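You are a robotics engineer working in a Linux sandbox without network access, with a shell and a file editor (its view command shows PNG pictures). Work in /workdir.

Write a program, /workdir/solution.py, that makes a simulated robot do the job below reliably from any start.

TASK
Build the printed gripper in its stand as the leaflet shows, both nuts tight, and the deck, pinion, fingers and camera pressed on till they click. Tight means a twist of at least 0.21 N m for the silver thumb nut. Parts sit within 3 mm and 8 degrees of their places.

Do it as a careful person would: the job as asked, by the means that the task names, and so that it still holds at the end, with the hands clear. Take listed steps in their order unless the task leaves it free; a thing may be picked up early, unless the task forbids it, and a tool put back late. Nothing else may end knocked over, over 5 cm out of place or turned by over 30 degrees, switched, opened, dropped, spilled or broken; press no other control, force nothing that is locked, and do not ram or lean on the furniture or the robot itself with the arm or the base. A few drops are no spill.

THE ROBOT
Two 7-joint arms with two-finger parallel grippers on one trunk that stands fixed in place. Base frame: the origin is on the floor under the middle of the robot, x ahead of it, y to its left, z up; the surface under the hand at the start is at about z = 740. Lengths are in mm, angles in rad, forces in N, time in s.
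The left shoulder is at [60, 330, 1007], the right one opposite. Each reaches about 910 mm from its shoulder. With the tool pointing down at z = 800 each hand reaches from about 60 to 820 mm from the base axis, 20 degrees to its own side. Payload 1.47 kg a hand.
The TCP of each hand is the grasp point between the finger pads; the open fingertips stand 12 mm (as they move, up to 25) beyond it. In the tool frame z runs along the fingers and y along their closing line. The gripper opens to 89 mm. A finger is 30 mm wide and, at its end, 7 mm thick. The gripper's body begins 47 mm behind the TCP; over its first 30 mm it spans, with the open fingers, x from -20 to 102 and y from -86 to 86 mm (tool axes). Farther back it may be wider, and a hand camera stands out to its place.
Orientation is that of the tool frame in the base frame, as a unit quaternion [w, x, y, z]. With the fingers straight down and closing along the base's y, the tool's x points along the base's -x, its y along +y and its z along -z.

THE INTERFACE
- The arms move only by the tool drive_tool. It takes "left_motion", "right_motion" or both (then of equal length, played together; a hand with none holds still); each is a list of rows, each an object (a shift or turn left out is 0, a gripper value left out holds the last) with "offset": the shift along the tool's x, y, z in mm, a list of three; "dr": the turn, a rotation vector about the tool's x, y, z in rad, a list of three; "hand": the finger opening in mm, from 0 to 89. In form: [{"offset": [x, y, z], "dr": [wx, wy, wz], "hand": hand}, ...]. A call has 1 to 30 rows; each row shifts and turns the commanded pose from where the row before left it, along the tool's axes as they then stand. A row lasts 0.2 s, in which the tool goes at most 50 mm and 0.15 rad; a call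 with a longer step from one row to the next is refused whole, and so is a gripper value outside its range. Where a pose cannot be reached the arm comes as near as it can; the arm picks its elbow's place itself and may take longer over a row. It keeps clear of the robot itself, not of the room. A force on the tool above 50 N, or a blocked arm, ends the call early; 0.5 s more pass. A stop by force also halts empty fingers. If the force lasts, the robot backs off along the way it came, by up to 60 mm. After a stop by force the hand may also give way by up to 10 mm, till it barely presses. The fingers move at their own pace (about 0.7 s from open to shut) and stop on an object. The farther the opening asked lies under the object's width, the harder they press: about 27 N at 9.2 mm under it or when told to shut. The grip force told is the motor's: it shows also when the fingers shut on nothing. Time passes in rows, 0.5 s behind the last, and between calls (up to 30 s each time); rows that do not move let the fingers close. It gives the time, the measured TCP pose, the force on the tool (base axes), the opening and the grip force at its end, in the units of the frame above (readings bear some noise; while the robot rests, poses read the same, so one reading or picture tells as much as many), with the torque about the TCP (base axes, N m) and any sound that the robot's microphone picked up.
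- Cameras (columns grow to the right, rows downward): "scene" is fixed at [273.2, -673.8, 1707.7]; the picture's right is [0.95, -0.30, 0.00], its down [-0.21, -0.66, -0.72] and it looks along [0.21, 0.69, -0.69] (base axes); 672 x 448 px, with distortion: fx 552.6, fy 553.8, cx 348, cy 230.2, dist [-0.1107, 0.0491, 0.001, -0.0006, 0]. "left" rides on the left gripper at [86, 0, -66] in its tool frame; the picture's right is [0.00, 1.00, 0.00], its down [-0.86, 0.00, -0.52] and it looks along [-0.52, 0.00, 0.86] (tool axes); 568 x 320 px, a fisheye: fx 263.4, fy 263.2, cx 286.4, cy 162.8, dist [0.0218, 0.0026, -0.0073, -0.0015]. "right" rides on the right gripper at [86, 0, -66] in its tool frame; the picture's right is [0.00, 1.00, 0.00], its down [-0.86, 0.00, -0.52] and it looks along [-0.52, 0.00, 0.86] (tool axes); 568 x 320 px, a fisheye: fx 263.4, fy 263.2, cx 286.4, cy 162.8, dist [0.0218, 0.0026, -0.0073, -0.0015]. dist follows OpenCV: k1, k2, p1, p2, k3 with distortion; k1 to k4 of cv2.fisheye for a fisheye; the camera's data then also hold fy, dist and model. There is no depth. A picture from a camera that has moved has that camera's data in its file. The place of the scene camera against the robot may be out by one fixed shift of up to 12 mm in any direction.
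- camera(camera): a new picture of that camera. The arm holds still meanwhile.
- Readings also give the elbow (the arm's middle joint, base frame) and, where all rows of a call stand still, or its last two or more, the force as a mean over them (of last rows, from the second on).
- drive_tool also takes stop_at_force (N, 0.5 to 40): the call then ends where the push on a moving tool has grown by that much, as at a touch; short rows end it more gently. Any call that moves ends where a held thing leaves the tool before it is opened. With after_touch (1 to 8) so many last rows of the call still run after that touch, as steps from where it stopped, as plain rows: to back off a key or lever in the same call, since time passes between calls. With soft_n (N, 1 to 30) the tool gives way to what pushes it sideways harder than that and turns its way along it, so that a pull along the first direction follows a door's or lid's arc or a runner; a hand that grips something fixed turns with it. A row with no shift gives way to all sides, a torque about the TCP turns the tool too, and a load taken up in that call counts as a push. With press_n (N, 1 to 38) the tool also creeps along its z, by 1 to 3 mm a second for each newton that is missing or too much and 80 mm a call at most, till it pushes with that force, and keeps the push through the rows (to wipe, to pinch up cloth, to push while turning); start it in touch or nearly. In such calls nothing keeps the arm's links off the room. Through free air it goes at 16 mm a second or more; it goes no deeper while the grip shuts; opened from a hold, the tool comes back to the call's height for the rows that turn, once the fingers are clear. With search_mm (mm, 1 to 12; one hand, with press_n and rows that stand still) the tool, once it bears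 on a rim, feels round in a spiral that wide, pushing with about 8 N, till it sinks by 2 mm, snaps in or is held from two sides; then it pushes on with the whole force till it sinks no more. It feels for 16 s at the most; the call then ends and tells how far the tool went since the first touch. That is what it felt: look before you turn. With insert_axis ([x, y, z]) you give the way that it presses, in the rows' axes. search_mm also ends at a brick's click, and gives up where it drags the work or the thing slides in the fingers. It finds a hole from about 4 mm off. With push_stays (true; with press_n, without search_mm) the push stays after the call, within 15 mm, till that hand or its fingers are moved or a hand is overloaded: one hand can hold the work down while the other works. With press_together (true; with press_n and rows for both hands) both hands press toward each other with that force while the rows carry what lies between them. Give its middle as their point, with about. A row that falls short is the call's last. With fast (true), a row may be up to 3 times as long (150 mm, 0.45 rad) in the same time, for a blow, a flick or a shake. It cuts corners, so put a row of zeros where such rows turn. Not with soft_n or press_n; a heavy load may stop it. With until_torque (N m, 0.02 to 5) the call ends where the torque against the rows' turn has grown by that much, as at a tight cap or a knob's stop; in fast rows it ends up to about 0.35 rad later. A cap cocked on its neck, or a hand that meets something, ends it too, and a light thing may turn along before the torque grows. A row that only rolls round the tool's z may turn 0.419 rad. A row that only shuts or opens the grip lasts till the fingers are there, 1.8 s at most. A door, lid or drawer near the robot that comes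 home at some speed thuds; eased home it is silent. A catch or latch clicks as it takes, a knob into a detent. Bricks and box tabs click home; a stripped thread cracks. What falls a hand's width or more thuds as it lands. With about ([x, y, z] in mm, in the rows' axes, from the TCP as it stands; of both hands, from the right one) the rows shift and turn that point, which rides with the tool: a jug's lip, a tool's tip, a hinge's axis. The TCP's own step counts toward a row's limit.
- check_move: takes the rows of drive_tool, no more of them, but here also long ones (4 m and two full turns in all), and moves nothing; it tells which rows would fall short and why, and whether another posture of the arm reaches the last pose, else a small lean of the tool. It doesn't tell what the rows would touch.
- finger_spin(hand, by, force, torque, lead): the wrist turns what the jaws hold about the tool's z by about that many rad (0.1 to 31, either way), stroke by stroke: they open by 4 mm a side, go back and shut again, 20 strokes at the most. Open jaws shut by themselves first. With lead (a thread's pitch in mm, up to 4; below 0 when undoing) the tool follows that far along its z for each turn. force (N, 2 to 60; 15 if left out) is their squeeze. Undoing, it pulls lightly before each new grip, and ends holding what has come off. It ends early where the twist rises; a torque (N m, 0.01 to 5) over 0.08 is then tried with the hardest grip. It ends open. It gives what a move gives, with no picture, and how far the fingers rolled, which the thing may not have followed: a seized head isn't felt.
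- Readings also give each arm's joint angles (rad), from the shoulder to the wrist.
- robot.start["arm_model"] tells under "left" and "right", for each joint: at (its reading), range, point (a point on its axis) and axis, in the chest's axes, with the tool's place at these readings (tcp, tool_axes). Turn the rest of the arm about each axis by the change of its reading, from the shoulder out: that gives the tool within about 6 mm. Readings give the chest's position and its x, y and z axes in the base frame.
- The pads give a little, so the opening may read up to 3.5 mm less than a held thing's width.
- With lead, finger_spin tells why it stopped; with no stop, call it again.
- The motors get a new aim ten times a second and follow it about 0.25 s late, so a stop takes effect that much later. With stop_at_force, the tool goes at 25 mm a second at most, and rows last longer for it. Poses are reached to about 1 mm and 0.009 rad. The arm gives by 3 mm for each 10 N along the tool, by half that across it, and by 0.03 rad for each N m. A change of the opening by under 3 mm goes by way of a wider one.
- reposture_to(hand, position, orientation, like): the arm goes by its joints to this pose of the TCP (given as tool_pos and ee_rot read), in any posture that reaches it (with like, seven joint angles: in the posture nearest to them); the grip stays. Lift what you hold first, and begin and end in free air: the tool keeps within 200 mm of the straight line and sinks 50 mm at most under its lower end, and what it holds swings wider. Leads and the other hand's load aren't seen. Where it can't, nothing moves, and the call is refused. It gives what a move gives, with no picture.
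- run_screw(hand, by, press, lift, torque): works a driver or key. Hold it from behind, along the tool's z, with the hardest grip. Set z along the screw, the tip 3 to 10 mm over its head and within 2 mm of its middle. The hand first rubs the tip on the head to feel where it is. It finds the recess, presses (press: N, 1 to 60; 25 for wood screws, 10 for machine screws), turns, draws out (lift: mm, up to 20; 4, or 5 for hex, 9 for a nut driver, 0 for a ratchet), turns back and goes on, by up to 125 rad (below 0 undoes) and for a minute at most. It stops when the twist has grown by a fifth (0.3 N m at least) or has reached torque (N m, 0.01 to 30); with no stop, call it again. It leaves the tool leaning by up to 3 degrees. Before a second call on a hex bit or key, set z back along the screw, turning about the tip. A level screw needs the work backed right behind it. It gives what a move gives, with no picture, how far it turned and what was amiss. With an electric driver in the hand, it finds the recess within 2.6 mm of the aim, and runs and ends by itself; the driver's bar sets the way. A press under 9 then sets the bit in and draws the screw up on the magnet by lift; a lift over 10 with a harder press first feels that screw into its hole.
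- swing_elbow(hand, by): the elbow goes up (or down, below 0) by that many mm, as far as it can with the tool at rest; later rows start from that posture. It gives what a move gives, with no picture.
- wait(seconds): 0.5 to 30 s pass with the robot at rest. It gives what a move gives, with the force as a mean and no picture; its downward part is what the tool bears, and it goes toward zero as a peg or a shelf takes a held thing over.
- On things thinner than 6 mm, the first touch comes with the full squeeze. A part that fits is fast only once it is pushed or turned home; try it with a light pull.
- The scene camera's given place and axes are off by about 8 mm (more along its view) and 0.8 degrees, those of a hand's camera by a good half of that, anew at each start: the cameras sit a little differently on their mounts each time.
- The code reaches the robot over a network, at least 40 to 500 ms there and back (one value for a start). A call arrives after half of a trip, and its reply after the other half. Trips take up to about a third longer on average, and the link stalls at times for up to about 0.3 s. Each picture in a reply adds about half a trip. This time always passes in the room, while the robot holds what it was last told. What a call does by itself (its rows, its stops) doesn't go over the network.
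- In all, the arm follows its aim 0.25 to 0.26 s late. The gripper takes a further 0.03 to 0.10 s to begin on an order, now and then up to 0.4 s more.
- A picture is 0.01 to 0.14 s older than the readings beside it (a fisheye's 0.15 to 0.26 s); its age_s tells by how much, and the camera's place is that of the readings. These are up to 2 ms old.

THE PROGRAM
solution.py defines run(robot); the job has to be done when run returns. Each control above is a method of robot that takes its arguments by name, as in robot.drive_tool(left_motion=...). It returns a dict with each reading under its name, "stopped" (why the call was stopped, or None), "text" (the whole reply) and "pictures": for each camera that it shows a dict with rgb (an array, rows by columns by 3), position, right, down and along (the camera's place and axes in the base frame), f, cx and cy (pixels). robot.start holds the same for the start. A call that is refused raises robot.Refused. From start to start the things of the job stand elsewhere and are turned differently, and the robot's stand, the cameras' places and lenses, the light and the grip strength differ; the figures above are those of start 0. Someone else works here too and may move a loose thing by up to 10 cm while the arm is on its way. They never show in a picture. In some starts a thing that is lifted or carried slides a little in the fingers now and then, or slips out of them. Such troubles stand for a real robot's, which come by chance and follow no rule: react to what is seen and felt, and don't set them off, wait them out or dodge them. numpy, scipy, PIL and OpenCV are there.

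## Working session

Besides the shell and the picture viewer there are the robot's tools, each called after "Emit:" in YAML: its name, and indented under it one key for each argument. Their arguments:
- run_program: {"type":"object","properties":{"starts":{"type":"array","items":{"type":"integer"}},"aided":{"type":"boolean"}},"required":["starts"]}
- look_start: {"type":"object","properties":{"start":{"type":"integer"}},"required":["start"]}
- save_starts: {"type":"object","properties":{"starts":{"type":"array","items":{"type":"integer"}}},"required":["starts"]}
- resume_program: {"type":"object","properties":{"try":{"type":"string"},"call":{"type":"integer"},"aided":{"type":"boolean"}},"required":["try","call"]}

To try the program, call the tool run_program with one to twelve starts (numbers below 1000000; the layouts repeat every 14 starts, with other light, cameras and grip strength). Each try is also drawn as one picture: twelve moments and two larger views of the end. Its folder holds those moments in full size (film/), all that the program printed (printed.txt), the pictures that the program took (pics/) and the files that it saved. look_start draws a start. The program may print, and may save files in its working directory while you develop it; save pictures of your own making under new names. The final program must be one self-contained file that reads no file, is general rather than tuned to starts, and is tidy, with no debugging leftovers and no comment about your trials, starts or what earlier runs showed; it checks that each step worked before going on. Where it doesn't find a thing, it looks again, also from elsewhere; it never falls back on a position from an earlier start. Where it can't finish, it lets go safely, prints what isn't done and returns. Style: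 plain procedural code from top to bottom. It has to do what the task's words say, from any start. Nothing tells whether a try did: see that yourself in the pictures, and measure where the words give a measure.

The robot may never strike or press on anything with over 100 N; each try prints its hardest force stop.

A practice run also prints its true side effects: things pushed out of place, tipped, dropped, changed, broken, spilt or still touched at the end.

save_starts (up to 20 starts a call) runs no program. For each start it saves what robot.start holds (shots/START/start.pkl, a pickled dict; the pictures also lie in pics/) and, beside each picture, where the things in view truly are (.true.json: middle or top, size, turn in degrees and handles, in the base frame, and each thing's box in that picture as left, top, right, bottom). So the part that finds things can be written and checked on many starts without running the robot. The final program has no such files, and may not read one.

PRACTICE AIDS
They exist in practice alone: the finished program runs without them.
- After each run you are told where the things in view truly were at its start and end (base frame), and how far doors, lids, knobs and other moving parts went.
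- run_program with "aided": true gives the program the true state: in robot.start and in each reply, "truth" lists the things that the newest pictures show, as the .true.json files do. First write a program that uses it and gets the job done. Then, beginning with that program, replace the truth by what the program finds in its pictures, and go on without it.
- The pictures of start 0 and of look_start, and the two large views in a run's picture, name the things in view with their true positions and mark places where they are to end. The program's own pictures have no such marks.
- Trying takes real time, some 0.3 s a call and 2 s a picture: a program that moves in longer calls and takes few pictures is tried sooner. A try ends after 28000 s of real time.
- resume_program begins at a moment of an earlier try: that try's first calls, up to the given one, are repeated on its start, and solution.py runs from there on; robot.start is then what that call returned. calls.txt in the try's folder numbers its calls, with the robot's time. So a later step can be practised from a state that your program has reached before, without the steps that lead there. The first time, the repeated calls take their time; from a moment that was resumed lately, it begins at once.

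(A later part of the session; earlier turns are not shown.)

```bash
cd /workdir; cat src/50_handling.py
```

```text
# ---------------------------------------------------------------- taking and setting down

ACROSS_Y, ACROSS_X, ALL_ROUND = (0, 180), (90, 270), tuple(range(0, 360, 30))
# Where the fingers take a part as it rests on the table: a point in it, its width there, the turns of the hand, and
# the fingertips' height for putting it in (None for a grip that only serves to fetch it).
GRIPS = dict(case=[((0, 0, 30), 56, ACROSS_X, 22), ((-23, 0, 32), 44, ACROSS_Y, None)],
             motor=[((0, 0, 22), 35, ACROSS_Y + ACROSS_X, 15)],
             deck=[((x, 0, 11), 54, ACROSS_Y, 4) for x in (41, -41)] + [((x, 0, 11), 54, ACROSS_Y, None) for x in (66, -66)]
             + [((0, -46, 10), 22, ACROSS_X, None), ((0, 45, 10), 46, ACROSS_X, None)],
             pinion=[((0, 0, 17), 16.2, ALL_ROUND, 13.8)],
             rack=[((21.15, 2.4, 26), 8.2, ACROSS_Y, 16), ((21.15, 2.4, 26), 11.7, ACROSS_X, 16),
                   ((-8, 0, 7), 12.8, ACROSS_Y, None)],
             cover=[((0, 0, 3), 54, ACROSS_Y, 0.8)] + [((x, 0, 3), 54, ACROSS_Y, None) for x in (22, -22)],
             nut=[((0, 0, 17), 28, ALL_ROUND, 10)],
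             finger=[((0, 0, 11), 35, ACROSS_Y, 4), ((0, 0, 11), 26, ACROSS_X, None),
                     ((-8.1, -9.6, 46), 15.8, ACROSS_Y, None), ((-8.1, -9.6, 46), 9.8, ACROSS_X, None)],
             tip=[((0, 0, 15), 22.7, ACROSS_Y, 8), ((0, 0, 15), 16.8, ACROSS_X, 8)],
             board=[((0, -22, 0), 36, ACROSS_X, None), ((0, -20, 0), 40, ACROSS_Y, None)],
             mast=[((0, 0, 40), 12, ACROSS_X + ACROSS_Y, 36)],
             camera=[((0, 0, 12), 26, ALL_ROUND, 5)])
ASIDE = dict(mast=(7, -7))  # held near the pads' edge, to keep the hand off the gripper's fingers
# How far the fingers open beyond a part on each side, and how far they keep from other things: best first.
ROOM = ((6, 6), (5, 3), (3.5, 1))
MOST_TILT = 63  # of the tool, off upright
BETWEEN_PADS = (3, 0.5, 3, 0.5, 5, 0.5)  # a held part's freedom along and about the tool's axes


def grip_at(point, beyond, width, angle, pitch=0, roll=0):
    """The tool's pose in a part's frame, with the fingertips that far beyond the point."""
    return shift(*point) @ turn(z=angle) @ DOWN @ turn(y=pitch) @ turn(x=roll) @ shift(z=beyond - fingertip(width))


def upright_grips(kind):
    return [(grip_at(point, point[2] - height, width, angle) @ shift(x=aside), width)
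            for point, width, angles, height in GRIPS[kind] if height is not None
            for angle, aside in itertools.product(angles, ASIDE.get(kind, [0]))]


def slant_of(T):
    """How far the fingers' closing line is off level."""
    return abs(np.degrees(np.arcsin(T[2, 1])))


def tilted_grips(kind, T):
    """Grips on an upright part at T, the steepest and deepest first: (grip, width, roll)."""
    frame = turn(x=-90 * (kind == "board"))
    depths = (12, 9, 6, 3) + (2, 0, -3) * (kind in ("board", "cover"))  # a plate can be held by the pads' corners
    grips = []
    for (point, width, angles, _), pitch, roll in itertools.product(GRIPS[kind], range(-165, 181, 15),
                                                                    (0, 5, -5, 10, -10, 14, -14)):
        lever = np.linalg.norm((apply(frame, point) - SHAPES[kind]["middle"])[:2])
        for angle in angles:
            G = frame @ grip_at(point, 0, width, angle, pitch, roll)
            tilt, slant = lean(T @ G @ DOWN), slant_of(T @ G)
            for beyond in depths if tilt < 50 and slant < 15 else ():
                bite = beyond + (beyond < 3) * 16 * abs((T @ G)[2, 0]) - width / 2 * np.sin(np.radians(slant))
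                if bite > (3 if kind == "board" else 1):
                    cost = tilt + 3 * slant + 3 * abs(roll) - 2 * beyond + 0.2 * lever
                    grips.append((cost, G @ shift(z=beyond), width, roll))
    return [g[1:] for g in sorted(grips, key=lambda g: g[0])]


def surface(kind):
    """Points all over a part's surface, about 2 mm apart."""
    patches = []
    for low, high in SHAPES[kind]["solids"]:
        for i in range(len(low)):
            bottom = np.linspace(low[i - 1], low[i], 2 + int(np.linalg.norm(low[i] - low[i - 1]) / 2.5))
            top = np.linspace(high[i - 1], high[i], len(bottom))
            for a, b in ((bottom, top), (bottom, low.mean(0)), (top, high.mean(0))):
                patches.append(np.linspace(a, b, 2 + int(np.linalg.norm(a - b, axis=1).max() / 2.5)).reshape(-1, 3))
    points = np.vstack(patches)
    return points[np.unique(np.round(points / 1.5), axis=0, return_index=True)[1]]


@functools.cache
def toppled_grips(kind, up):
    """The same for a toppled part with that direction of it pointing up, found from its shape."""
    points, grips = surface(kind), []
    frames = [turn(z=angle) for angle in sides_of(kind)] + [turn(x=90), turn(x=-90)]
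    for R in (frame @ turn(y=pitch) for frame in frames for pitch in range(0, 360, 15)):
        _, slant, steepness = np.degrees(np.arcsin(np.clip(up @ R[:3, :3], -1, 1)))
        if 90 + steepness > MOST_TILT or abs(slant) > 46:
            continue
        x, y, z = apply(inv(R), points).T
        for across, tip in itertools.product(np.arange(x.min() - 10, x.max() + 10, 3),
                                             np.arange(z.min() + 4, min(z.max() + 4, z.min() + 45), 2)):
            inside = np.minimum(16 - np.abs(x - across), tip - z)  # how far within the pads' outline
            covered = np.flatnonzero(inside > 0)
            if len(covered) < 20:
                continue
            low, high = y[covered].min(), y[covered].max()
            sides = covered[y[covered] < low + 0.3], covered[y[covered] > high - 0.3]
            bite = min(inside[side].max() for side in sides)
            a, b = (np.array([x[side].mean(), z[side].mean()]) for side in sides)
            if bite > 2.5 and np.linalg.norm(a - b) < 5 and 7 < high - low < 70:
                lever = np.linalg.norm(a - [x.mean(), z.mean()])
                grips.append((0.1 * steepness + abs(slant) - 3 * min(bite, 8) + 0.3 * lever,
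                              R @ shift(across, (low + high) / 2, tip - fingertip(high - low)), high - low, 0))
    return [g[1:] for g in sorted(grips, key=lambda g: g[0])]


def sides_of(kind):
    return ALL_ROUND if PERIODS.get(kind) in (0, 30) else ACROSS_X + ACROSS_Y


def is_toppled(kind, T):
    return lean(T) > 5 if kind != "board" else abs(T[2, 1]) < 0.99


def surroundings(thing, pose, margin):
    """The terrain with the part at that pose: grown by the margin, and grown more for hovering."""
    return terrain(margin, thing, [(thing["kind"], pose, 1)]), skyline(thing, [(thing["kind"], pose, 10)])


def hovering(T, points, ground, least=25):
    """T raised till these points, given in its frame, are well above the ground."""
    return raised(T, max(least, 18 - headroom(apply(T, points), ground)))


def workable(hand, T, width, gap, grounds, points=None):
    """The pose to hover at, if the hand can come down to T and shut or open there; else None."""
    ground, wide = grounds
    opened = hand_skin(round(width + 2 * gap))
    if (headroom(apply(T, opened), ground) < 0.5
            or apply(T, hand_skin(round(width)))[:, 2].min() < W["table"] + 0.7):
        return None
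    above = hovering(T, opened if points is None else np.vstack([opened, points]), wide)
    if above[2, 3] < T[2, 3] + 150 and reachable(hand, T, ground) and reachable(hand, above, ground):
        return above
    return None


def plan_direct(thing, pose, goals):
    """How the left hand takes the part at that pose from above, to put it in at one of the goals; or None."""
    if is_toppled(thing["kind"], pose):
        return None
    skin, at_goal, allowed = SHAPES[thing["kind"]]["skin"], (terrain(1, thing), skyline(thing)), {}
    for gap, margin in ROOM:
        grounds, plans = surroundings(thing, pose, margin), []
        for index, (G, width) in enumerate(upright_grips(thing["kind"])):
            above = workable("left", pose @ G, width, gap, grounds)
            for goal in goals if above is not None else ():
                key = np.round(goal @ G, 1).tobytes()
                if key not in allowed:
                    allowed[key] = workable("left", goal @ G, width, 3.5, at_goal, apply(inv(G), skin)) is not None
                if allowed[key]:
                    turns = abs(wrap(heading(above) - heading(tool_pose("left")))) + abs(heading(goal @ G))
                    plans.append((turns + 1000 * (width != GRIPS[thing["kind"]][0][1]),
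                                  dict(hand="left", grip=G, width=width, gap=gap, above=above, goal=goal)))
        if plans:
            return min(plans, key=lambda p: p[0])[1]
    return None


def plan_turn(thing, pose):
    """How the right hand takes the lying board by its contact end, to hold it up for the left; or None."""
    if is_toppled("board", pose):
        return None
    up = np.sign(pose[2, 1])
    G = grip_at((0, 0, 2), 5.2, 36, 90, 90 * up)
    twists = sorted((0, 180), key=lambda twist: (G @ turn(z=twist))[2, 0])  # best with the camera under the board
    for (gap, margin), twist in itertools.product(ROOM, twists):
        above = workable("right", pose @ G @ turn(z=twist), 36, gap, surroundings(thing, pose, margin))
        if above is not None:
            return dict(hand="right", grip=G @ turn(z=twist), width=36, gap=gap, above=above)
    return None


def free_spots(thing):
    """Places on the table in front of the robot, those with most room first."""
    ground = terrain(1, thing, [("deck", W["stand"], 30)])
    free = ndimage.distance_transform_edt(ground[::5, ::5] < W["table"] + 1) * 5
    x, y = np.mgrid[370:620:20, -220:360:20].reshape(2, -1)
    room = free[((x - FLOOR_CORNER[0]) // 5).astype(int), ((y - FLOOR_CORNER[1]) // 5).astype(int)]
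    radius = np.linalg.norm(SHAPES[thing["kind"]]["size"][:2]) / 2
    merit = np.minimum(room, radius + 50) - 0.1 * np.hypot(x - 480, y - 20)
    spots = []
    for i in np.argsort(-merit):
        if all(np.hypot(x[i] - a, y[i] - b) > 50 for a, b in spots):
            spots.append((x[i], y[i]))
    return spots[:8]


def drop_at(T, width):
    """How far over the table a part has to be let go, for the fingertips at T (with the table at 0) to stay off it."""
    return max(0.0, 1 - apply(T, hand_skin(round(width)))[:, 2].min())


def plan_landing(hand, thing, G, width, rest, useful):
    """A useful pose on the table for the part, and the tool's pose for leaving it there; or None."""
    G = inv(rest) @ raised(rest @ G, drop_at(rest @ G, width))
    skin, grounds, tries = SHAPES[thing["kind"]]["skin"], (terrain(8, thing), skyline(thing)), 0
    for x, y in free_spots(thing):
        poses = [shift(x, y, W["table"]) @ turn(z=angle) @ rest for angle in range(0, 360, 30)]
        for P in sorted(poses, key=lambda P: abs(wrap(heading(P @ G) - heading(thing["pose"] @ G)))):
            if (tries < 12 and headroom(apply(P, skin), grounds[0]) > -1
                    and workable(hand, P @ G, width, 4, grounds, apply(inv(G), skin)) is not None):
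                if useful(P):
                    return P, P @ G
                tries += 1
    return None


def upright_rests(kind):
    return [laid(kind, turn(x=angle)) for angle in ((90, -90) if kind == "board" else (0,))]


def side_rests(kind):
    return [laid(kind, turn(y=90) @ turn(z=angle)) for angle in sides_of(kind)]


def ways_to_fetch(thing, pose, rests):
    """The ways a hand can take the part at that pose and then hold it in one of the resting poses."""
    kind, options, tried = thing["kind"], [], set()
    toppled = is_toppled(kind, pose)
    for G, width, roll in toppled_grips(kind, tuple(pose[2, :3].round(2))) if toppled else tilted_grips(kind, pose):
        release, most = G @ turn(x=-roll), np.inf if roll else 3 if toppled else 0.3
        if drop_at(raised(pose @ G, -W["table"]), width) < 0.3:
            options += [(G, width, release, rest) for rest in rests
                        if lean(rest @ G @ DOWN) < MOST_TILT and slant_of(rest @ release) < (46 if toppled else 5)
                        and drop_at(rest @ release, width) < most]
    for gap, margin in ROOM[1:]:
        grounds = surroundings(thing, pose, margin)
        for (G, width, release, rest), hand in itertools.product(options, nearer_hands(pose[:3, 3])):
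            way = hand, *G[:3, :3].round(1).ravel()
            above = None if way in tried else workable(hand, pose @ G, width, gap, grounds)
            if above is not None:
                tried.add(way)
                yield dict(hand=hand, grip=G, width=width, gap=gap, above=above, release=release, rest=rest)


def plan_fetch(thing, useful):
    """How either hand takes the part as it lies and sets it down where it is of use; or None.

    A toppled part that can't be set upright at once is first laid on its side, or just taken into the open.
    """
    kind, pose = thing["kind"], thing["pose"]
    stages = [(upright_rests(kind), useful)]
    if is_toppled(kind, pose):
        stages += [(side_rests(kind), lambda P: any(ways_to_fetch(thing, P, upright_rests(kind)))),
                   ([laid(kind, shift(*-pose[:3, 3]) @ pose)], lambda P: apart(P, pose) > 40)]
    for rests, test in stages:
        for plan in itertools.islice(ways_to_fetch(thing, pose, rests), 8):
            landing = plan_landing(plan["hand"], thing, plan["release"], plan["width"], plan["rest"], test)
            if landing is not None:
                return dict(plan, landing=landing)
    return None


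def inspect(thing, view):
    """Finds a loose part anew in a close picture."""
    kind, T, others = thing["kind"], thing["pose"], known(thing)
    middle = apply(T, SHAPES[kind]["middle"])
    if thing["perched"]:
        score, T = judge(kind, T, [view], others, (2, 2, 0.5, 2, 2, 3))
    elif is_toppled(kind, T):
        score, T = search(kind, middle, 10, [view], [(shift(*-middle[:2], -W["table"]) @ T, 360)], others,
                          turns=np.arange(-30, 31, 7.5))
    else:
        score, T = search(kind, middle, 10, [view], rests_at(kind, middle), others)
        if score < 0.55 and toppled_poses(kind):
            lying, _ = search(kind, middle, 10, [view], toppled_poses(kind), others)
            score *= lying < score + 0.1
    thing["score"] = score
    if score < 0.33:
        W["fallen"].add(kind)
        raise Trouble(f"the {kind} is not as it was")
    if kind == "board":  # its green block is on its back and its grey heat sink on its front
        face = apply(inv(camera_pose(view)) @ T, np.mgrid[-8:9:2, 6:7, 25:36:2].reshape(3, -1).T)
        T = T if sample(likeness(view, kind), pixels(view, face)).mean() > 0.4 else T @ HALF_TURN
    return T


def nearest_twin(kind, T, like):
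    """Of the poses in which the part looks the same as at T, the one nearest to the other pose."""
    period = PERIODS.get(kind, 360) or 1
    return max((T @ turn(z=a) for a in range(0, 360, period)), key=lambda U: np.trace(U[:3, :3].T @ like[:3, :3]))


def take(thing, plan):
    """Takes a part as planned. Returns False, with nothing taken, if it doesn't lie as the plan expects."""
    hand, kind, width = plan["hand"], thing["kind"], plan["width"]
    set_grip(hand, width + 2 * plan["gap"])
    travel(hand, plan["above"])
    expected = thing["pose"]
    thing["pose"] = nearest_twin(kind, inspect(thing, look(hand)), expected)
    T = thing["pose"] @ plan["grip"]
    above = workable(hand, T, width, plan["gap"], surroundings(thing, thing["pose"], 1))
    if above is None or apart(expected, thing["pose"]) > 8 or np.linalg.norm(rotvec(inv(expected) @ thing["pose"])) > 20:
        return False
    if move(hand, above) or move(hand, T, step=4, stop_at_force=8) and tool_pose(hand)[2, 3] > T[2, 3] + 3:
        move(hand, above)
        W["fallen"].add(kind)
        raise Trouble(f"the fingers met something on their way down to the {kind}")
    set_grip(hand, width - 10)
    if not width - 6 < opening_of(hand) < width + 4:
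        set_grip(hand, width + 2 * plan["gap"])
        move(hand, above)
        W["fallen"].add(kind)
        raise Trouble(f"the fingers did not shut on the {kind}")
    view = look(hand)
    freedom = (2, 2, 0, 0, 0, 4 * (PERIODS.get(kind) != 0))
    hold(thing, refine(kind, thing["pose"], [view], freedom, known(thing))[0], width, view)
    rise(hand)
    return True


def hold(thing, pose, width, view):
    """Notes that the hand which took this picture holds the part at that pose."""
    in_hand = inv(view["tool"]) @ pose
    seen = inv(view["tool"]) @ refine(thing["kind"], pose, [view], BETWEEN_PADS, axes=view["tool"])[0]
    thing.update(pose=pose, hand=view["hand"], width=width, in_hand=in_hand, as_seen=inv(in_hand) @ seen)


def check_hold(thing, view):
    """Corrects a part's pose in the hand if the picture shows that it has slid or turned between the pads."""
    kind, tool = thing["kind"], view["tool"]
    T, pads = tool @ thing["in_hand"] @ thing["as_seen"], tool @ shift(z=15)
    fits = [(0.003 * abs(z), *refine(kind, tool @ shift(z=z) @ inv(tool) @ T, [view], (0, 0.5, 2, 0.5, 0, 0.5), axes=tool))
            for z in range(-6, 17, 2)]
    fits += [(0.15 + 0.003 * (abs(x) + abs(angle)),
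              *refine(kind, pads @ shift(x, 0, z) @ turn(y=angle) @ inv(pads) @ T, [view], BETWEEN_PADS, axes=tool))
             for x, z, angle in itertools.product((-4, 0, 4), (0, 3, 6, 9), (-16, -8, 0, 8, 16))]
    _, U, support = max(fits, key=lambda f: f[2] - f[0])
    if support > 0.35 and np.abs(apply(U, SHAPES[kind]["corners"]) - apply(T, SHAPES[kind]["corners"])).max() > 0.8:
        thing["in_hand"] = inv(tool) @ U @ inv(thing["as_seen"])


def carry(hand, T, **options):
    stopped = move(hand, T, **options)
    if stopped:
        raise Trouble(f"the {hand} hand was stopped: {stopped}")


def let_go(hand, gap):
    thing = held_by(hand)
    thing.update(pose=tool_pose(hand) @ thing["in_hand"], hand=None)
    set_grip(hand, thing["width"] + 2 * gap)


def rise(hand):
    carry(hand, hovering(tool_pose(hand), loaded_skin(hand), skyline()), step=10)


def set_down(thing, landing, T):
    """Sets the held part down at the landing, where the tool would be at T if the part had not slid."""
    hand, planned = thing["hand"], thing["in_hand"]
    travel(hand, hovering(T, loaded_skin(hand), skyline()))
    check_hold(thing, look(hand))
    T = T @ planned @ inv(thing["in_hand"])
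    low = raised(T, W["table"] - apply(T, loaded_skin(hand))[:, 2].min())
    if not move(hand, raised(low, 5), step=4, stop_at_force=5):
        move(hand, raised(low, -4), step=0.8, stop_at_force=3)
    early = tool_pose(hand)[2, 3] - low[2, 3]
    if early > 15:
        add_thing("block", shift(*landing[:2, 3], W["table"] + early))
        raise Trouble(f"something lies where the {thing['kind']} was to be set down")
    let_go(hand, 4)
    thing.update(pose=landing, perched=False)
    rise(hand)


def fetch(thing, plan):
    """Takes a part and sets it down as planned."""
    doubtful = thing["perched"] or is_toppled(thing["kind"], thing["pose"])
    if take(thing, plan):
        set_down(thing, *plan["landing"])
        if doubtful:
            study(thing)


def hand_over(thing):
    """Turns the board upright in the right hand and takes it from above with the left."""
    board = shift(450, 0, W["table"] + 170)
    board = board if (board @ inv(thing["in_hand"]))[1, 2] > 0 else board @ HALF_TURN
    G = max((grip_at((0, 10, 28), 4, 36, angle) for angle in ACROSS_X), key=lambda G: (board @ G)[1, 0])
    set_grip("left", 50)
    travel("right", board @ inv(thing["in_hand"]))
    check_hold(thing, look("right"))
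    W["at_work"] = None
    try:
        travel("left", raised(board @ G, 90))
        carry("left", raised(board @ G, 35))
        view, board = look("left"), tool_pose("right") @ thing["in_hand"]
        board, support = max((refine("board", shift(0, y, z) @ board, [view], (3, 2, 2, 3, 1, 1), spreads=(4, 3, 2, 1.5, 1, 1))
                              for y, z in itertools.product((-2, 0, 2), repeat=2)), key=lambda f: f[1])
        if support < 0.35:
            raise Trouble("the board was not seen in the right hand")
        carry("left", raised(board @ G, 30))
        carry("left", board @ G, step=3, stop_at_force=5)
        set_grip("left", 26)
        if opening_of("left") < 30:
            raise Trouble("the left hand did not get hold of the board")
        let_go("right", 8)
        carry("right", aim_of("right") @ shift(z=-70))
    finally:
        W["at_work"] = "right"
    view = look("left")
    hold(thing, refine("board", view["tool"] @ inv(G), [view], (2, 1, 0, 0.5, 0, 0.5), axes=view["tool"])[0], 36, view)
```

```bash
cd /workdir; cat src/60_build.py
```

```text
# ---------------------------------------------------------------- building

# The leaflet's steps: the part, what it sits on and where, and the height over its seat at which it can first touch.
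STEPS = (("case", "stand", shift(z=8), 8),
         ("motor", "case", shift(z=5), 43),
         ("deck", "case", shift(z=42), 23),
         ("pinion", "deck", shift(z=6.2), 17),
         ("back rack", "deck", shift(9, 16.5, 6.2), 13),
         ("front rack", "deck", HALF_TURN @ shift(9, 16.5, 6.2), 13),
         ("cover", "deck", shift(z=18.8), 26),
         ("right nut", "deck", shift(74, 0, 23.8), 7),
         ("left nut", "deck", shift(-74, 0, 23.8), 7),
         ("right finger", "back rack", shift(18.3, -7, 22), 16),
         ("left finger", "front rack", shift(18.3, -7, 22), 16),
         ("right tip", "right finger", shift(-8.1, -9.6, 35.7), 23),
         ("left tip", "left finger", shift(-8.1, -9.6, 35.7), 23),
         ("board", "deck", shift(0, 36.5, 3.3), 13),
         ("mast", "deck", shift(0, -38.1, 3.3), 13),
         ("camera", "mast", shift(z=49.5), 10))
LAST_STEP = {step[0].split()[-1]: index for index, step in enumerate(STEPS)}
CLICKING = ("deck", "pinion", "finger", "camera")
WOBBLY = ("rack", "finger", "mast")
NUT_TORQUE, NUT_PITCH = 0.3, 1.0


def kind_of(name):
    return name.split()[-1]


def loose_parts(kind):
    return [t for t in W["things"] if t["kind"] == kind and not t["fixed"] and not t["hand"]]


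def find_stand(views):
    """Finds the stand, and from close pictures of it the cameras' true places. Tells whether all that fits."""
    x, y = table_grid()[..., 0], table_grid()[..., 1]
    fits = candidates("stand", views, (x > 400) & (x < 800) & (y > -100) & (y < 400), 4)
    if not fits:
        return False
    stand = nearest_twin("stand", max(fits, key=lambda f: f[0])[1], turn(z=-90))
    aim = stand[:3, 3] + [0, 0, 10]
    close = [look_at("left", aim, 185, [(yaw, pitch), (yaw, 25)])
             for yaw, pitch in ((225, -15), (270, 0), (315, 20), (180, 5), (135, -15), (90, 0), (45, 20))]
    close += [look_at("right", aim, 185, [(yaw, 10), (yaw, 25), (225, 35)]) for yaw in (225, 150)]
    W["stand"], support = calibrate(stand, list(filter(None, close)))
    return support > 0.35


def get_ready():
    """Finds the stand, the cameras' true places, the room and all parts."""
    for offset in (0, 30, -30):
        W["camera_error"] = {hand: np.eye(4) for hand in HANDS}
        views = survey_views(offset)
        if find_stand(views):
            break
    else:
        raise Trouble("the stand was not found")
    W["table"] = W["stand"][2, 3]
    W["built"]["stand"] = add_thing("stand", W["stand"], fixed=True)
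    find_bounds(views)
    find_things(views)
    if any(map(missing, COUNTS)):
        views += survey_views(offset + 40)
        find_things(views)
    for kind, T in known():
        if kind == "cover" and T[2, 3] > W["table"] + 5:
            add_thing("rest", raised(T, -REST_HEIGHT), fixed=True)
    map_room(views)


def plan_use(goal, thing, pose):
    """How a part that lies at that pose is taken for its goal; or None."""
    if thing["kind"] == "board":
        return plan_turn(thing, pose)
    return plan_direct(thing, pose, [goal @ turn(z=a) for a in range(0, 360, PERIODS.get(thing["kind"], 360) or 30)])


def plan_ahead(thing, pose):
    """The same for the last step that takes such a part, with the gripper built up to there."""
    things, goals, index = W["things"], dict(stand=W["stand"]), LAST_STEP[thing["kind"]]
    for name, on, offset, _ in STEPS:
        goals[name] = goals[on] @ offset
    used_up = {kind_of(s[0]) for s in STEPS[:index]} - {thing["kind"]}
    W["things"] = [t for t in things if t["kind"] not in used_up]
    for name, *_ in STEPS[:index]:
        add_thing(kind_of(name), goals[name], fixed=True)
    plan = plan_use(goals[STEPS[index][0]], thing, pose)
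    W["things"] = things
    return plan


def make_room():
    """Moves aside the parts near the stand that would be out of the hands' reach once the deck is on."""
    for thing in [t for kind, index in LAST_STEP.items() if index > LAST_STEP["deck"] for t in loose_parts(kind)]:
        useful = functools.partial(plan_ahead, thing)
        for _ in range(3):
            in_the_way = apart(thing["pose"], W["stand"]) < 220 and not useful(thing["pose"])
            plan = plan_fetch(thing, useful) if in_the_way else None
            if plan is None:
                break
            fetch(thing, plan)


def plans_for(kind, goal):
    """Ways toward having a part of that kind in the hand: take one, fetch one, or move a neighbour out of the way."""
    loose = sorted(loose_parts(kind), key=lambda t: apart(t["pose"], goal))
    if not loose:
        raise Trouble(f"no {kind} was seen")
    for thing in [t for t in W["things"] if t["perched"]]:
        yield thing, plan_fetch(thing, lambda P: True)
    for thing in loose:
        yield thing, plan_use(goal, thing, thing["pose"])
    for thing in loose:
        yield thing, plan_fetch(thing, functools.partial(plan_use, goal, thing))
    place = loose[0]["pose"]
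    for other in sorted((t for k in LAST_STEP for t in loose_parts(k)), key=lambda t: apart(t["pose"], place))[1:]:
        if apart(other["pose"], place) < 150:
            yield other, plan_fetch(other, lambda P: apart(P, place) > 150 and plan_ahead(other, P))


def pick_up(kind, goal):
    """Gets a part of that kind into the left hand, upright. Returns it and its goal."""
    for _ in range(8):
        thing, plan = next((p for p in plans_for(kind, goal) if p[1]), (None, None))
        if plan is None:
            raise Trouble(f"no hand can take the {kind} as it lies")
        if "landing" in plan:
            fetch(thing, plan)
        elif take(thing, plan):
            if kind == "board":
                hand_over(thing)
            return thing, plan.get("goal", goal)
    raise Trouble(f"the {kind} could not be taken")


def line_up(thing, support, offset, depth):
    """Holds the part over its place and looks at both. Returns the part's goal as that picture has it."""
    goal = support["pose"] @ offset
    travel("left", hovering(goal @ inv(thing["in_hand"]), loaded_skin("left"), skyline(), depth + 30))
    view = look("left")
    check_hold(thing, view)
    others = known(support) + [(thing["kind"], view["tool"] @ thing["in_hand"])]
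    freedom = (1, 1, 0, 1, 1, 0.5) if support["kind"] in WOBBLY else (0.5, 0.5, 0, 0, 0, 0.3)
    T, fit = refine(support["kind"], support["pose"], [view], freedom, others, (3, 2, 1.5, 1, 1))
    if fit < 0.4:
        return goal
    mouth = apply(T @ offset, [0, 0, depth]) - apply(goal, [0, 0, depth])
    return shift(*mouth[:2]) @ goal @ turn(z=wrap(heading(T) - heading(support["pose"])))


def off_seat(thing, goal):
    """From its goal to where the held part is."""
    return (tool_pose("left") @ thing["in_hand"] - goal)[:3, 3]


def press(force):
    """Presses straight down with the left hand, giving way to the sides, and takes the load off again."""
    command("drive_tool", left_motion=[dict(offset=[0, 0, 0])] * 7, press_n=force, soft_n=2)
    relax("left")


def push_home(thing, goal, depth):
    """Pushes a part that bears on something while it keeps sinking, and harder only once it is well in."""
    kind = thing["kind"]
    forces = [6, 10] if kind == "deck" else [10, 20, 30] if kind in CLICKING else [10, 20]
    while forces:
        off = off_seat(thing, goal)
        home = "snap" in W["heard"] if kind in CLICKING else off[2] < 1
        if home or np.hypot(*off[:2]) > 3.5 or off[2] < -3 or (forces[0] > 10 and off[2] > min(depth - 3, 6)):
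            return
        press(forces[0])
        if off[2] - off_seat(thing, goal)[2] < 2:
            forces.pop(0)


def feel_in(thing, goal, depth):
    """Lowers the held part into its place, aiming anew while it lands on the rim. Tells whether it is in."""
    spots = np.mgrid[-3:3.1:0.25, -3:3.1:0.25].transpose(1, 2, 0)
    chance = np.exp(-0.5 * np.linalg.norm(spots, axis=2) ** 2)
    for _ in range(4):
        aim = spots[np.unravel_index(ndimage.gaussian_filter(chance, 2).argmax(), chance.shape)]
        T = shift(*aim) @ goal @ inv(thing["in_hand"])
        carry("left", raised(T, depth + 4), step=4, stop_at_force=5)
        W["heard"] = ""
        move("left", raised(T, -5), step=max(1.0, (depth + 9) / 29), stop_at_force=5)
        landed = off_seat(thing, goal)
        if thing["kind"] == "nut":
            if np.hypot(*landed[:2]) < 0.7 and 3 < landed[2] < 7.5:
                return True
        else:
            push_home(thing, goal, depth)
            off = off_seat(thing, goal)
            if "snap" in W["heard"] or np.hypot(*off[:2]) < 3.5 and -4 < off[2] < (4.5 if thing["kind"] == "deck" else 2.5):
                return True
            chance *= 0.1 + ramp(np.linalg.norm(spots - landed[:2], axis=2), 0.3, 1.5)
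        carry("left", raised(aim_of("left"), max(0, depth + 4 - off_seat(thing, goal)[2])), step=4)
    return False


def press_deck(deck):
    """Presses the deck down over the case's pegs with the fingertips till it clicks."""
    set_grip("left", 40)
    grips = [deck["pose"] @ grip_at((0, 0, 18.8), 0, 40, angle) for angle in ACROSS_X]
    T = min(grips, key=lambda T: abs(wrap(heading(T) - heading(tool_pose("left")))))
    travel("left", raised(T, 35))
    carry("left", raised(T, 8), step=4, stop_at_force=5)
    move("left", raised(T, -8), step=1, stop_at_force=5)
    for force in (10, 20, 30):
        if "snap" not in W["heard"]:
            press(force)
    rise("left")


def tighten():
    """Spins the nut between the left hand's fingers down its stud. One that doesn't run down and come tight is undone."""
    rolled = 0.0
    for _ in range(5):
        reply = command("finger_spin", hand="left", by=31, force=15, torque=NUT_TORQUE, lead=NUT_PITCH)
        rolled += reply["fingers rolled"]
        if reply["stopped"]:
            break
    relax("left")
    if "rose to the torque" in str(reply["stopped"]) and rolled > 20:
        return True
    command("finger_spin", hand="left", by=-min(rolled + 4, 31), force=40, torque=2 * NUT_TORQUE, lead=-NUT_PITCH)
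    relax("left")
    set_grip("left", 36)
    return False


def seen_at(thing, goal, views):
    """The pose of a built-in part near its goal, and how well it fits the pictures."""
    freedom = (1, 1, 1, 1, 1, 2 * (PERIODS.get(thing["kind"]) != 0))
    T, fit = refine(thing["kind"], goal, views, freedom, known(thing))
    U, _ = refine(thing["kind"], goal, views, (1, 1, 0, 0, 0, freedom[5]), known(thing))
    return U, fit * (np.linalg.norm((T - goal)[:3, 3]) < 3.5)


def put_in(thing, goal, support, depth):
    """Puts the part that the left hand holds in its place, and checks that it sits there."""
    kind, offset = thing["kind"], inv(support["pose"]) @ goal
    for _ in range(3):
        goal = line_up(thing, support, offset, depth)
        if feel_in(thing, goal, depth):
            break
    else:
        W["fallen"].add(kind)
        raise Trouble(f"the {kind} did not go in")
    let_go("left", 3.5)
    thing.update(pose=goal, fixed=True, perched=False)
    tight = kind == "nut" and tighten()
    rise("left")
    if kind == "deck" and "snap" not in W["heard"]:
        press_deck(thing)
    felt = tight or "snap" in W["heard"]
    pose, fit = seen_at(thing, goal, [look("left")])
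    if fit < 0.3 and not felt:
        pose, fit = seen_at(thing, goal, views_around(goal[:3, 3] + [0, 0, 15], 190, (270, 180, 90)))
    if not felt and (fit < 0.3 or kind == "nut"):
        forget(thing)
        W["fallen"].add(kind)
        raise Trouble(f"the {kind} does not sit in its place")
    thing.update(pose=pose if fit >= 0.3 else goal, done=felt or kind not in CLICKING)


def start_up(robot):
    W.update(robot=robot, read=robot.start, arms=robot.start["arm_model"], chest=np.array(robot.start["chest position"]),
             table=740.0, room=np.full(FLOOR_CELLS, 805.0, np.float32), things=[], built={}, fallen=set(), wood={},
             aim={}, heard="", at_work=None, bias={hand: np.zeros(3) for hand in HANDS})


def free_hands():
    """Lifts the hands clear, sets down what they hold and opens them."""
    for hand in HANDS:
        relax(hand)
        thing = held_by(hand)
        if thing is None:
            set_grip(hand, opening_of(hand) + 8)
        if headroom(apply(tool_pose(hand), loaded_skin(hand)), skyline()) < 15:
            rise(hand)
        if thing is not None:
            kind, G = thing["kind"], inv(thing["in_hand"])
            as_held = tool_pose(hand) @ thing["in_hand"]
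            rests = upright_rests(kind) + side_rests(kind) + [laid(kind, shift(*-as_held[:3, 3]) @ as_held)]
            landings = (plan_landing(hand, thing, G, thing["width"], rest, lambda P: True)
                        for rest in rests if lean(rest @ G @ DOWN) < MOST_TILT)
            landing = next(filter(None, landings), None)
            if landing is None:
                raise Trouble(f"there is no place to set the {kind} down")
            set_down(thing, *landing)


def look_again(offset, kind, goal):
    """Finds the loose parts anew, and has a close look at those that may have fallen."""
    for hand in HANDS:
        set_grip(hand, 89)
    find_things(survey_views(offset))
    for thing in [t for k in LAST_STEP for t in loose_parts(k)]:
        if thing["kind"] in W["fallen"] or is_toppled(thing["kind"], thing["pose"]):
            study(thing)
    if missing(kind) > 0:
        find_fallen(kind, goal)
    W["fallen"] = {k for k in W["fallen"] if missing(k) > 0}


def build_step(name, on, offset, depth):
    """Does one step of the leaflet. After any trouble it looks at the table anew and starts the step over."""
    kind, support = kind_of(name), W["built"][on]
    for attempt in range(7):
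        try:
            if attempt:
                free_hands()
                look_again(30 * (attempt % 2), kind, support["pose"] @ offset)
            if name in ("case", "deck"):
                make_room()
            thing, goal = pick_up(kind, support["pose"] @ offset)
            put_in(thing, goal, support, depth)
            W["built"][name] = thing
            return
        except Trouble as trouble:
            print(f"{name}: {trouble}")
    raise Trouble(f"the {name} could not be put in")


def run(robot):
    start_up(robot)
    try:
        get_ready()
        for step in STEPS:
            build_step(*step)
    except Trouble as trouble:
        print(f"Stopped: {trouble}.")
    try:
        free_hands()
        for hand in HANDS:
            travel(hand, PARKED[hand])
    except Trouble as trouble:
        print(f"While clearing the hands: {trouble}.")
    undone = [name for name, *_ in STEPS if not W["built"].get(name, {}).get("done")]
    print("Not done: " + ", ".join(undone) + "." if undone else "The gripper is built.")
```

```bash
cd /workdir; cat dev/hooks.py; cat dev/x2.py; cat dev/drops.py; cat dev/go.sh dev/lg.sh dev/build.sh
```

```text
# ================================================================ dev hooks
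import pickle, time, os, resource
np.set_printoptions(precision=2, suppress=True, linewidth=170)
DEV = dict(views=[], calls=0, log=open('dev.txt', 'w'), tag='')
def say(*a): print(f"[{DEV['calls']}]", *a, file=DEV['log'], flush=True)
def six(T): return np.r_[T[:3, 3], rotvec(T)]
_command, _as_view = command, as_view
def command(name, **a):
    t = time.time()
    try: r = _command(name, **a)
    except Trouble as e:
        DEV['calls'] += 'refused' not in str(e); say('LOST', name, e, W['read'].get('heard'), W['read']['left_tool_pos'], W['read']['right_tool_pos'], W['read']['time_s']); raise
    DEV['calls'] += 1
    h = a.get('hand') or ('right' if 'right_motion' in a else 'left' if 'left_motion' in a else DEV.get('hand', 'left')); DEV['hand'] = h
    if 'truth' in r: DEV['truth'] = r['truth']
    extra = [l for l in r['text'].split('\n') if l and not l.split(':')[0] in r and not l.startswith(('truth', 'chest'))]
    extra += [f'{k}={r[k]}' for k in r if k not in W['robot'].start and not k.startswith(('left joints', 'right joints', 'left_mean', 'right_mean', 'stopped', 'truth', 'pictures', 'text'))]
    if name != 'wait' or extra:
        say(f"  {name[:5]} {h[0]} n={len(a.get(h + '_motion', []))}", {k: v for k, v in a.items() if k not in ('left_motion', 'right_motion', 'position', 'orientation', 'like', 'hand')} or '',
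            r[h + '_tool_pos'], 'F', r[h + '_force'], 'M', r[h + '_moment'], 'w', r[h + '_grip_width'], r[h + '_finger_force'], (r['stopped'] or '').replace('the force on the tool changed by as much as was asked', 'TOUCH').split('; the commanded')[0].replace('stopped in ', '').replace(' (left hand)', ''), ' | '.join(extra)[:300])
    return r
def as_view(hand, picture):
    v = _as_view(hand, picture); v['tag'] = f"{len(DEV['views'])}:{DEV['tag']}"
    DEV['views'].append(0)
    with open('views.pkl', 'ab') as f: pickle.dump({k: v[k] for k in v if k != 'tone'} | dict(things=[dict(t) for t in W.get('things', [])], truth=DEV.get('truth')), f)
    return v
_look = look
_start_up = start_up
def start_up(robot):
    class R:
        def __getattr__(self, n): return getattr(robot, n)
        def camera(self, **a):
            r = robot.camera(**a)
            if 'truth' in r: DEV['truth'] = r['truth']
            return r
    _start_up(R())
def look(hand):
    v = _look(hand); DEV['calls'] += 1; say('  picture', v['tag']); return v
def state(): return {k: v for k, v in W.items() if k not in ('robot', 'read', 'room')} | dict(room=np.round(W['room']).astype(np.int16))
def checkpoint(name):
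    import gzip
    pickle.dump(state(), gzip.open(f"state_{DEV['calls']}_{name}.pkl.gz", 'wb')); say('CHECKPOINT', name, f'cpu {time.process_time():.0f}s', resource.getrusage(0).ru_maxrss // 1024, 'MB', time.strftime('%T'))
def dump(): pickle.dump(dict(views=None, W=state()), open('log.pkl', 'wb'))
def resume(robot, path):
    import gzip
    start_up(robot); W.update(pickle.load(gzip.open(path, 'rb')), read=robot.start); W['room'] = W['room'].astype(np.float32); [t.setdefault('perched', False) for t in W['things']]
    DEV['calls'] = int(path.split('state_')[1].split('_')[0])
def told(kind):
    S = inv(W['stand'])
    for t in DEV.get('truth', []):
        if t['name'].split()[-1] == kind: say('   truth', kind, apply(S, t['centre']).round(1), 'yaw', wrap(t['yaw'] - heading(W['stand'])).round(), 'tilt', t['tilt'], t['foot_top_z'])
def true_of(kind): return [(t['centre'], t['tilt']) for t in DEV.get('truth') or [] if t['name'].split()[-1] == kind]
def wrapped(name):
    f = globals()[name]
    def g(*a, **k):
        t = time.process_time(); before = a[0].get('in_hand') if a and isinstance(a[0], dict) else None
        r = f(*a, **k); t = time.process_time() - t
        if name == 'plan_fetch': say(name, a[0]['kind'], f'{t:.0f}s', r and (r['hand'], 'tilt', round(lean(a[0]['pose'] @ r['grip'] @ DOWN)), 'w', r['width'], 'to', r['landing'][0][:2, 3].round(), 'lean', round(lean(r['landing'][0]))))
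        elif name == 'inspect': say('inspect', a[0]['kind'], round(a[0]['score'], 2), r[:2, 3].round(), 'lean', round(lean(r)), 'moved', round(apart(r, a[0]['pose']), 1))
        elif name == 'check_hold' and before is not a[0]['in_hand']: say('SLID', a[0]['kind'], six(shift(z=-15) @ a[0]['in_hand'] @ inv(before) @ shift(z=15)).round(1))
        elif name == 'line_up': say('line_up', six(inv(a[1]['pose'] @ a[2]) @ r)[[0, 1, 5]].round(1))
        elif name == 'seen_at': say('seen_at', six(inv(a[1]) @ r[0])[[0, 1, 5]].round(1), round(r[1], 2))
        elif name == 'off_seat' and DEV.get('off') != DEV['calls']: DEV['off'] = DEV['calls']; say('off', r.round(1))
        elif name == 'find_things': say('found', f'{t:.0f}s', [(x['kind'], x['pose'][:2, 3].round().tolist(), round(lean(x['pose'])), round(float(x['score']), 2)) for x in W['things'] if not x['fixed'] and not x['hand']], 'missing', [k for k in COUNTS if missing(k)])
        elif name == 'study': say('study', a[0]['kind'], f'{t:.0f}s', round(a[0]['score'], 2), apply(a[0]['pose'], SHAPES[a[0]['kind']]['middle']).round(), 'lean', round(lean(a[0]['pose'])), 'TRUE', true_of(a[0]['kind']))
        elif name == 'find_fallen': say('find_fallen', f'{t:.0f}s', [(round(x['score'], 2), apply(x['pose'], SHAPES[x['kind']]['middle']).round(), 'lean', round(lean(x['pose']))) for x in W['things'] if x['perched']], 'TRUE', true_of(a[0]))
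        elif name == 'tighten': say('tighten', r)
        return r
    globals()[name] = g
for _n in ('plan_fetch', 'inspect', 'check_hold', 'line_up', 'seen_at', 'off_seat', 'find_things', 'tighten', 'study', 'find_fallen'): wrapped(_n)

_print = print
def print(*a, **k):
    _print(*a, **k)
    if 'file' not in k:
        say('PRINT', *a); say('  TRUTH', [(t['name'].split()[-1], t['centre'], t['tilt']) for t in DEV.get('truth', []) if t['name'].split()[-1] == DEV['tag'].split()[-1]]); DEV['troubles'] = DEV.get('troubles', 0) + 1
        if DEV['troubles'] > DEV.get('max', 99): DEV['max'] = 99; raise RuntimeError('enough')
RESUME = None
MAX = 14
LAST = 'camera'
DROPS = {}
try: exec(open('/workdir/dev/drops.py').read())
except OSError: pass
START = int(os.getcwd().split('start')[-1]) if 'start' in os.getcwd() else -1
MINE = dict(DROPS.get(START, {})); RNG = np.random.default_rng(START + 7)
def drop(thing):
    say('DROP', thing['kind']); W['robot'].drive_tool(left_motion=[dict(hand=min(89, thing['width'] + 25))]); DEV['calls'] += 1
    forget(thing); W['fallen'].add(thing['kind']); W['aim'].clear(); command('wait', seconds=1); raise Trouble('dropped on purpose')
_line_up = line_up
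def line_up(thing, support, offset, depth):
    how = MINE.pop(DEV['tag'], None)
    if how == 'b':
        x, y = free_spots(thing)[0]; T = shift(x, y, W['table'] + 125) @ turn(z=RNG.uniform(120, 240)) @ turn(y=RNG.uniform(35, 60)) @ turn(x=RNG.uniform(-15, 15)) @ DOWN
        travel('left', T); drop(thing)
    goal = _line_up(thing, support, offset, depth)
    if how == 'a':
        move('left', shift(*RNG.uniform(-6, 6, 2)) @ aim_of('left')); drop(thing)
    return goal
def run(robot):
    import traceback
    DEV['max'] = MAX
    try:
        if RESUME: resume(robot, RESUME)
        else:
            start_up(robot); DEV['tag'] = 'ready'; get_ready(); dump(); checkpoint('ready')
        for step in STEPS:
            if step[0] in W['built'] or step[1] not in W['built']: continue
            DEV['tag'] = step[0]; say('=====', step[0])
            try: build_step(*step)
            except Trouble as e:
                print('FAILED', e); dump()
                if step[0] in ('motor', 'pinion', 'cover'): break
                free_hands(); continue
            told(step[0].split()[-1]); dump(); checkpoint(step[0].replace(' ', ''))
            if step[0] == LAST: break
        free_hands()
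        for hand in HANDS: travel(hand, PARKED[hand])
        DEV['max'] = 99; print('undone', [name for name, *_ in STEPS if not W["built"].get(name, {}).get("done")])
    except Exception:
        DEV['max'] = 99; say(traceback.format_exc()); print(traceback.format_exc()[-200:])
    dump()
DROPS = {0: {'motor': 'b', 'back rack': 'a', 'right tip': 'b', 'camera': 'a'},
 3: {'pinion': 'a', 'right nut': 'a', 'left finger': 'b', 'mast': 'a'},
 7: {'case': 'b', 'front rack': 'b', 'right finger': 'a', 'left tip': 'a'},
 8: {'pinion': 'b', 'cover': 'a', 'left nut': 'b', 'board': 'a'},
 9: {'deck': 'a', 'right tip': 'a', 'mast': 'b', 'camera': 'b'},
 10: {'motor': 'a', 'left nut': 'a', 'left finger': 'a'}}
#!/bin/bash
# go.sh LAST [run checkpointname]  -> builds the dev program; prints the call to resume at
cd /workdir
R=None
if [ -n "$2" ]; then f=$(ls runs/$2/state_*_$3.pkl.gz | tail -1); R="'/workdir/$f'"; echo "resume $2 call $(basename $f | cut -d_ -f2)"; fi
sed -i "s|^RESUME = .*|RESUME = $R|; s|^LAST = .*|LAST = '$1'|" dev/x2.py
dev/build.sh x2.py
#!/bin/bash
# lg.sh run [from-step]: condensed log
sed -n "/===== $2/,\$p" /workdir/runs/$1/dev.txt | grep -v "  picture" | awk '!/^\[[0-9]+\]   (repos|drive|wait)/ || /heard|press_n|row [0-9]|stopped/' | sed -E "s/'stop_at_force'/sf/; s/ +/ /g; s/-0\. /0 /g; s/0\. /0 /g" | cut -c1-${3:-210}
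#!/bin/bash
# build.sh            -> final program
# build.sh a.py b.py  -> src + hooks + extra dev files
cd /workdir
if [ $# -eq 0 ]; then cat src/[0-9]*.py > solution.py; else (cat src/[0-9]*.py dev/hooks.py; for f in "$@"; do cat dev/$f; done) > solution.py; fi
python3 -m py_compile solution.py && wc -l solution.py
```

```bash
cd /workdir; ls runs/021_start0; grep -nE "CHECKPOINT|PRINT|tighten|find_fallen|study|DROP|INJECT" runs/021_start0/dev.txt | cut -c1-260 | head -100
```

```text
calls.txt
dev.txt
film
film.png
log.pkl
pics
printed.txt
solution.py
state_111_case.pkl.gz
state_270_motor.pkl.gz
state_289_deck.pkl.gz
state_308_pinion.pkl.gz
state_397_backrack.pkl.gz
state_448_frontrack.pkl.gz
state_467_cover.pkl.gz
state_497_rightnut.pkl.gz
state_56_ready.pkl.gz
views.pkl
40:[56] CHECKPOINT ready cpu 32s 218 MB 01:36:49
96:[111] CHECKPOINT case cpu 40s 248 MB 01:40:30
101:[115] PRINT motor: the motor is not as it was
137:[160] study motor 5s 0.59 [669. -40. 770.] lean 0 TRUE [([668.0, -41.0, 770.0], 0)]
148:[171] DROP motor
149:[173] PRINT motor: dropped on purpose
186:[219] study motor 6s 0.35 [ 527. -219.  758.] lean 90 TRUE [([527.0, -220.0, 757.0], 90)]
215:[250] study motor 5s 0.43 [ 511. -120.  770.] lean 0 TRUE [([511.0, -121.0, 770.0], 0)]
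237:[270] CHECKPOINT motor cpu 109s 265 MB 01:49:54
259:[289] CHECKPOINT deck cpu 112s 265 MB 01:50:57
281:[308] CHECKPOINT pinion cpu 114s 265 MB 01:52:03
296:[322] DROP rack
297:[324] PRINT back rack: dropped on purpose
333:[369] study rack 11s 0.6 [390.   0. 759.] lean 0 TRUE [([390.0, -1.0, 759.0], 0), ([733.0, 32.0, 746.0], 90)]
339:[376] study rack 7s 0.69 [733.  32. 747.] lean 90 TRUE [([390.0, -1.0, 759.0], 0), ([733.0, 32.0, 746.0], 90)]
364:[397] CHECKPOINT backrack cpu 145s 265 MB 01:56:08
394:[429] study rack 11s 0.59 [390.   0. 759.] lean 0 TRUE [([622.0, 131.0, 815.0], 0), ([390.0, -1.0, 759.0], 0)]
416:[448] CHECKPOINT frontrack cpu 161s 266 MB 01:59:22
438:[467] CHECKPOINT cover cpu 163s 266 MB 02:00:18
469:[494] tighten True
475:[497] CHECKPOINT rightnut cpu 165s 266 MB 02:07:32
511:[527] PRINT left nut: the left hand was stopped: stopped in row 7 (left hand): the force on the tool changed by as much as was asked; the commanded pose now lies on the row's line, as far along as the tool got
518:[533] PRINT left nut: something lies where the nut was to be set down
525:[539] PRINT left nut: something lies where the nut was to be set down
533:[545] PRINT left nut: something lies where the nut was to be set down
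635:[643] PRINT left nut: the nut did not go in
678:[696] study nut 4s 0.55 [490.  20. 752.] lean 0 TRUE [([599.0, 38.0, 817.0], 0), ([490.0, 19.0, 751.0], 0)]
746:[752] PRINT left nut: the nut did not go in
789:[805] study nut 6s 0.55 [491.  19. 752.] lean 0 TRUE [([599.0, 38.0, 817.0], 0), ([491.0, 18.0, 751.0], 0)]
857:[861] PRINT left nut: the nut did not go in
859:[861] PRINT FAILED the left nut could not be put in
941:[930] PRINT right finger: the finger did not go in
983:[982] study nut 4s 0.55 [491.  20. 752.] lean 0 TRUE [([599.0, 38.0, 817.0], 0), ([491.0, 19.0, 751.0], 0)]
992:[993] study finger 13s 0.56 [408. -94. 769.] lean 0 TRUE [([410.0, -2.0, 769.0], 0), ([408.0, -95.0, 769.0], 0)]
1001:[1004] study finger 14s 0.76 [411.  -1. 769.] lean 0 TRUE [([410.0, -2.0, 769.0], 0), ([408.0, -95.0, 769.0], 0)]
1068:[1059] PRINT right finger: the finger did not go in
1110:[1111] study finger 12s 0.76 [410.  -0. 769.] lean 0 TRUE [([410.0, -1.0, 769.0], 0), ([408.0, -95.0, 769.0], 0)]
1119:[1122] study finger 9s 0.57 [408. -94. 769.] lean 0 TRUE [([410.0, -1.0, 769.0], 0), ([408.0, -95.0, 769.0], 0)]
1187:[1178] PRINT right finger: the finger did not go in
1229:[1230] study finger 13s 0.79 [410.  -1. 769.] lean 0 TRUE [([409.0, -2.0, 769.0], 0), ([408.0, -95.0, 769.0], 0)]
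1238:[1241] study finger 12s 0.59 [408. -94. 769.] lean 0 TRUE [([409.0, -2.0, 769.0], 0), ([408.0, -95.0, 769.0], 0)]
1306:[1297] PRINT right finger: the finger did not go in
1330:[1297] PRINT  if DEV['troubles'] > DEV.get('max', 99): DEV['max'] = 99; raise RuntimeError('enough')
```

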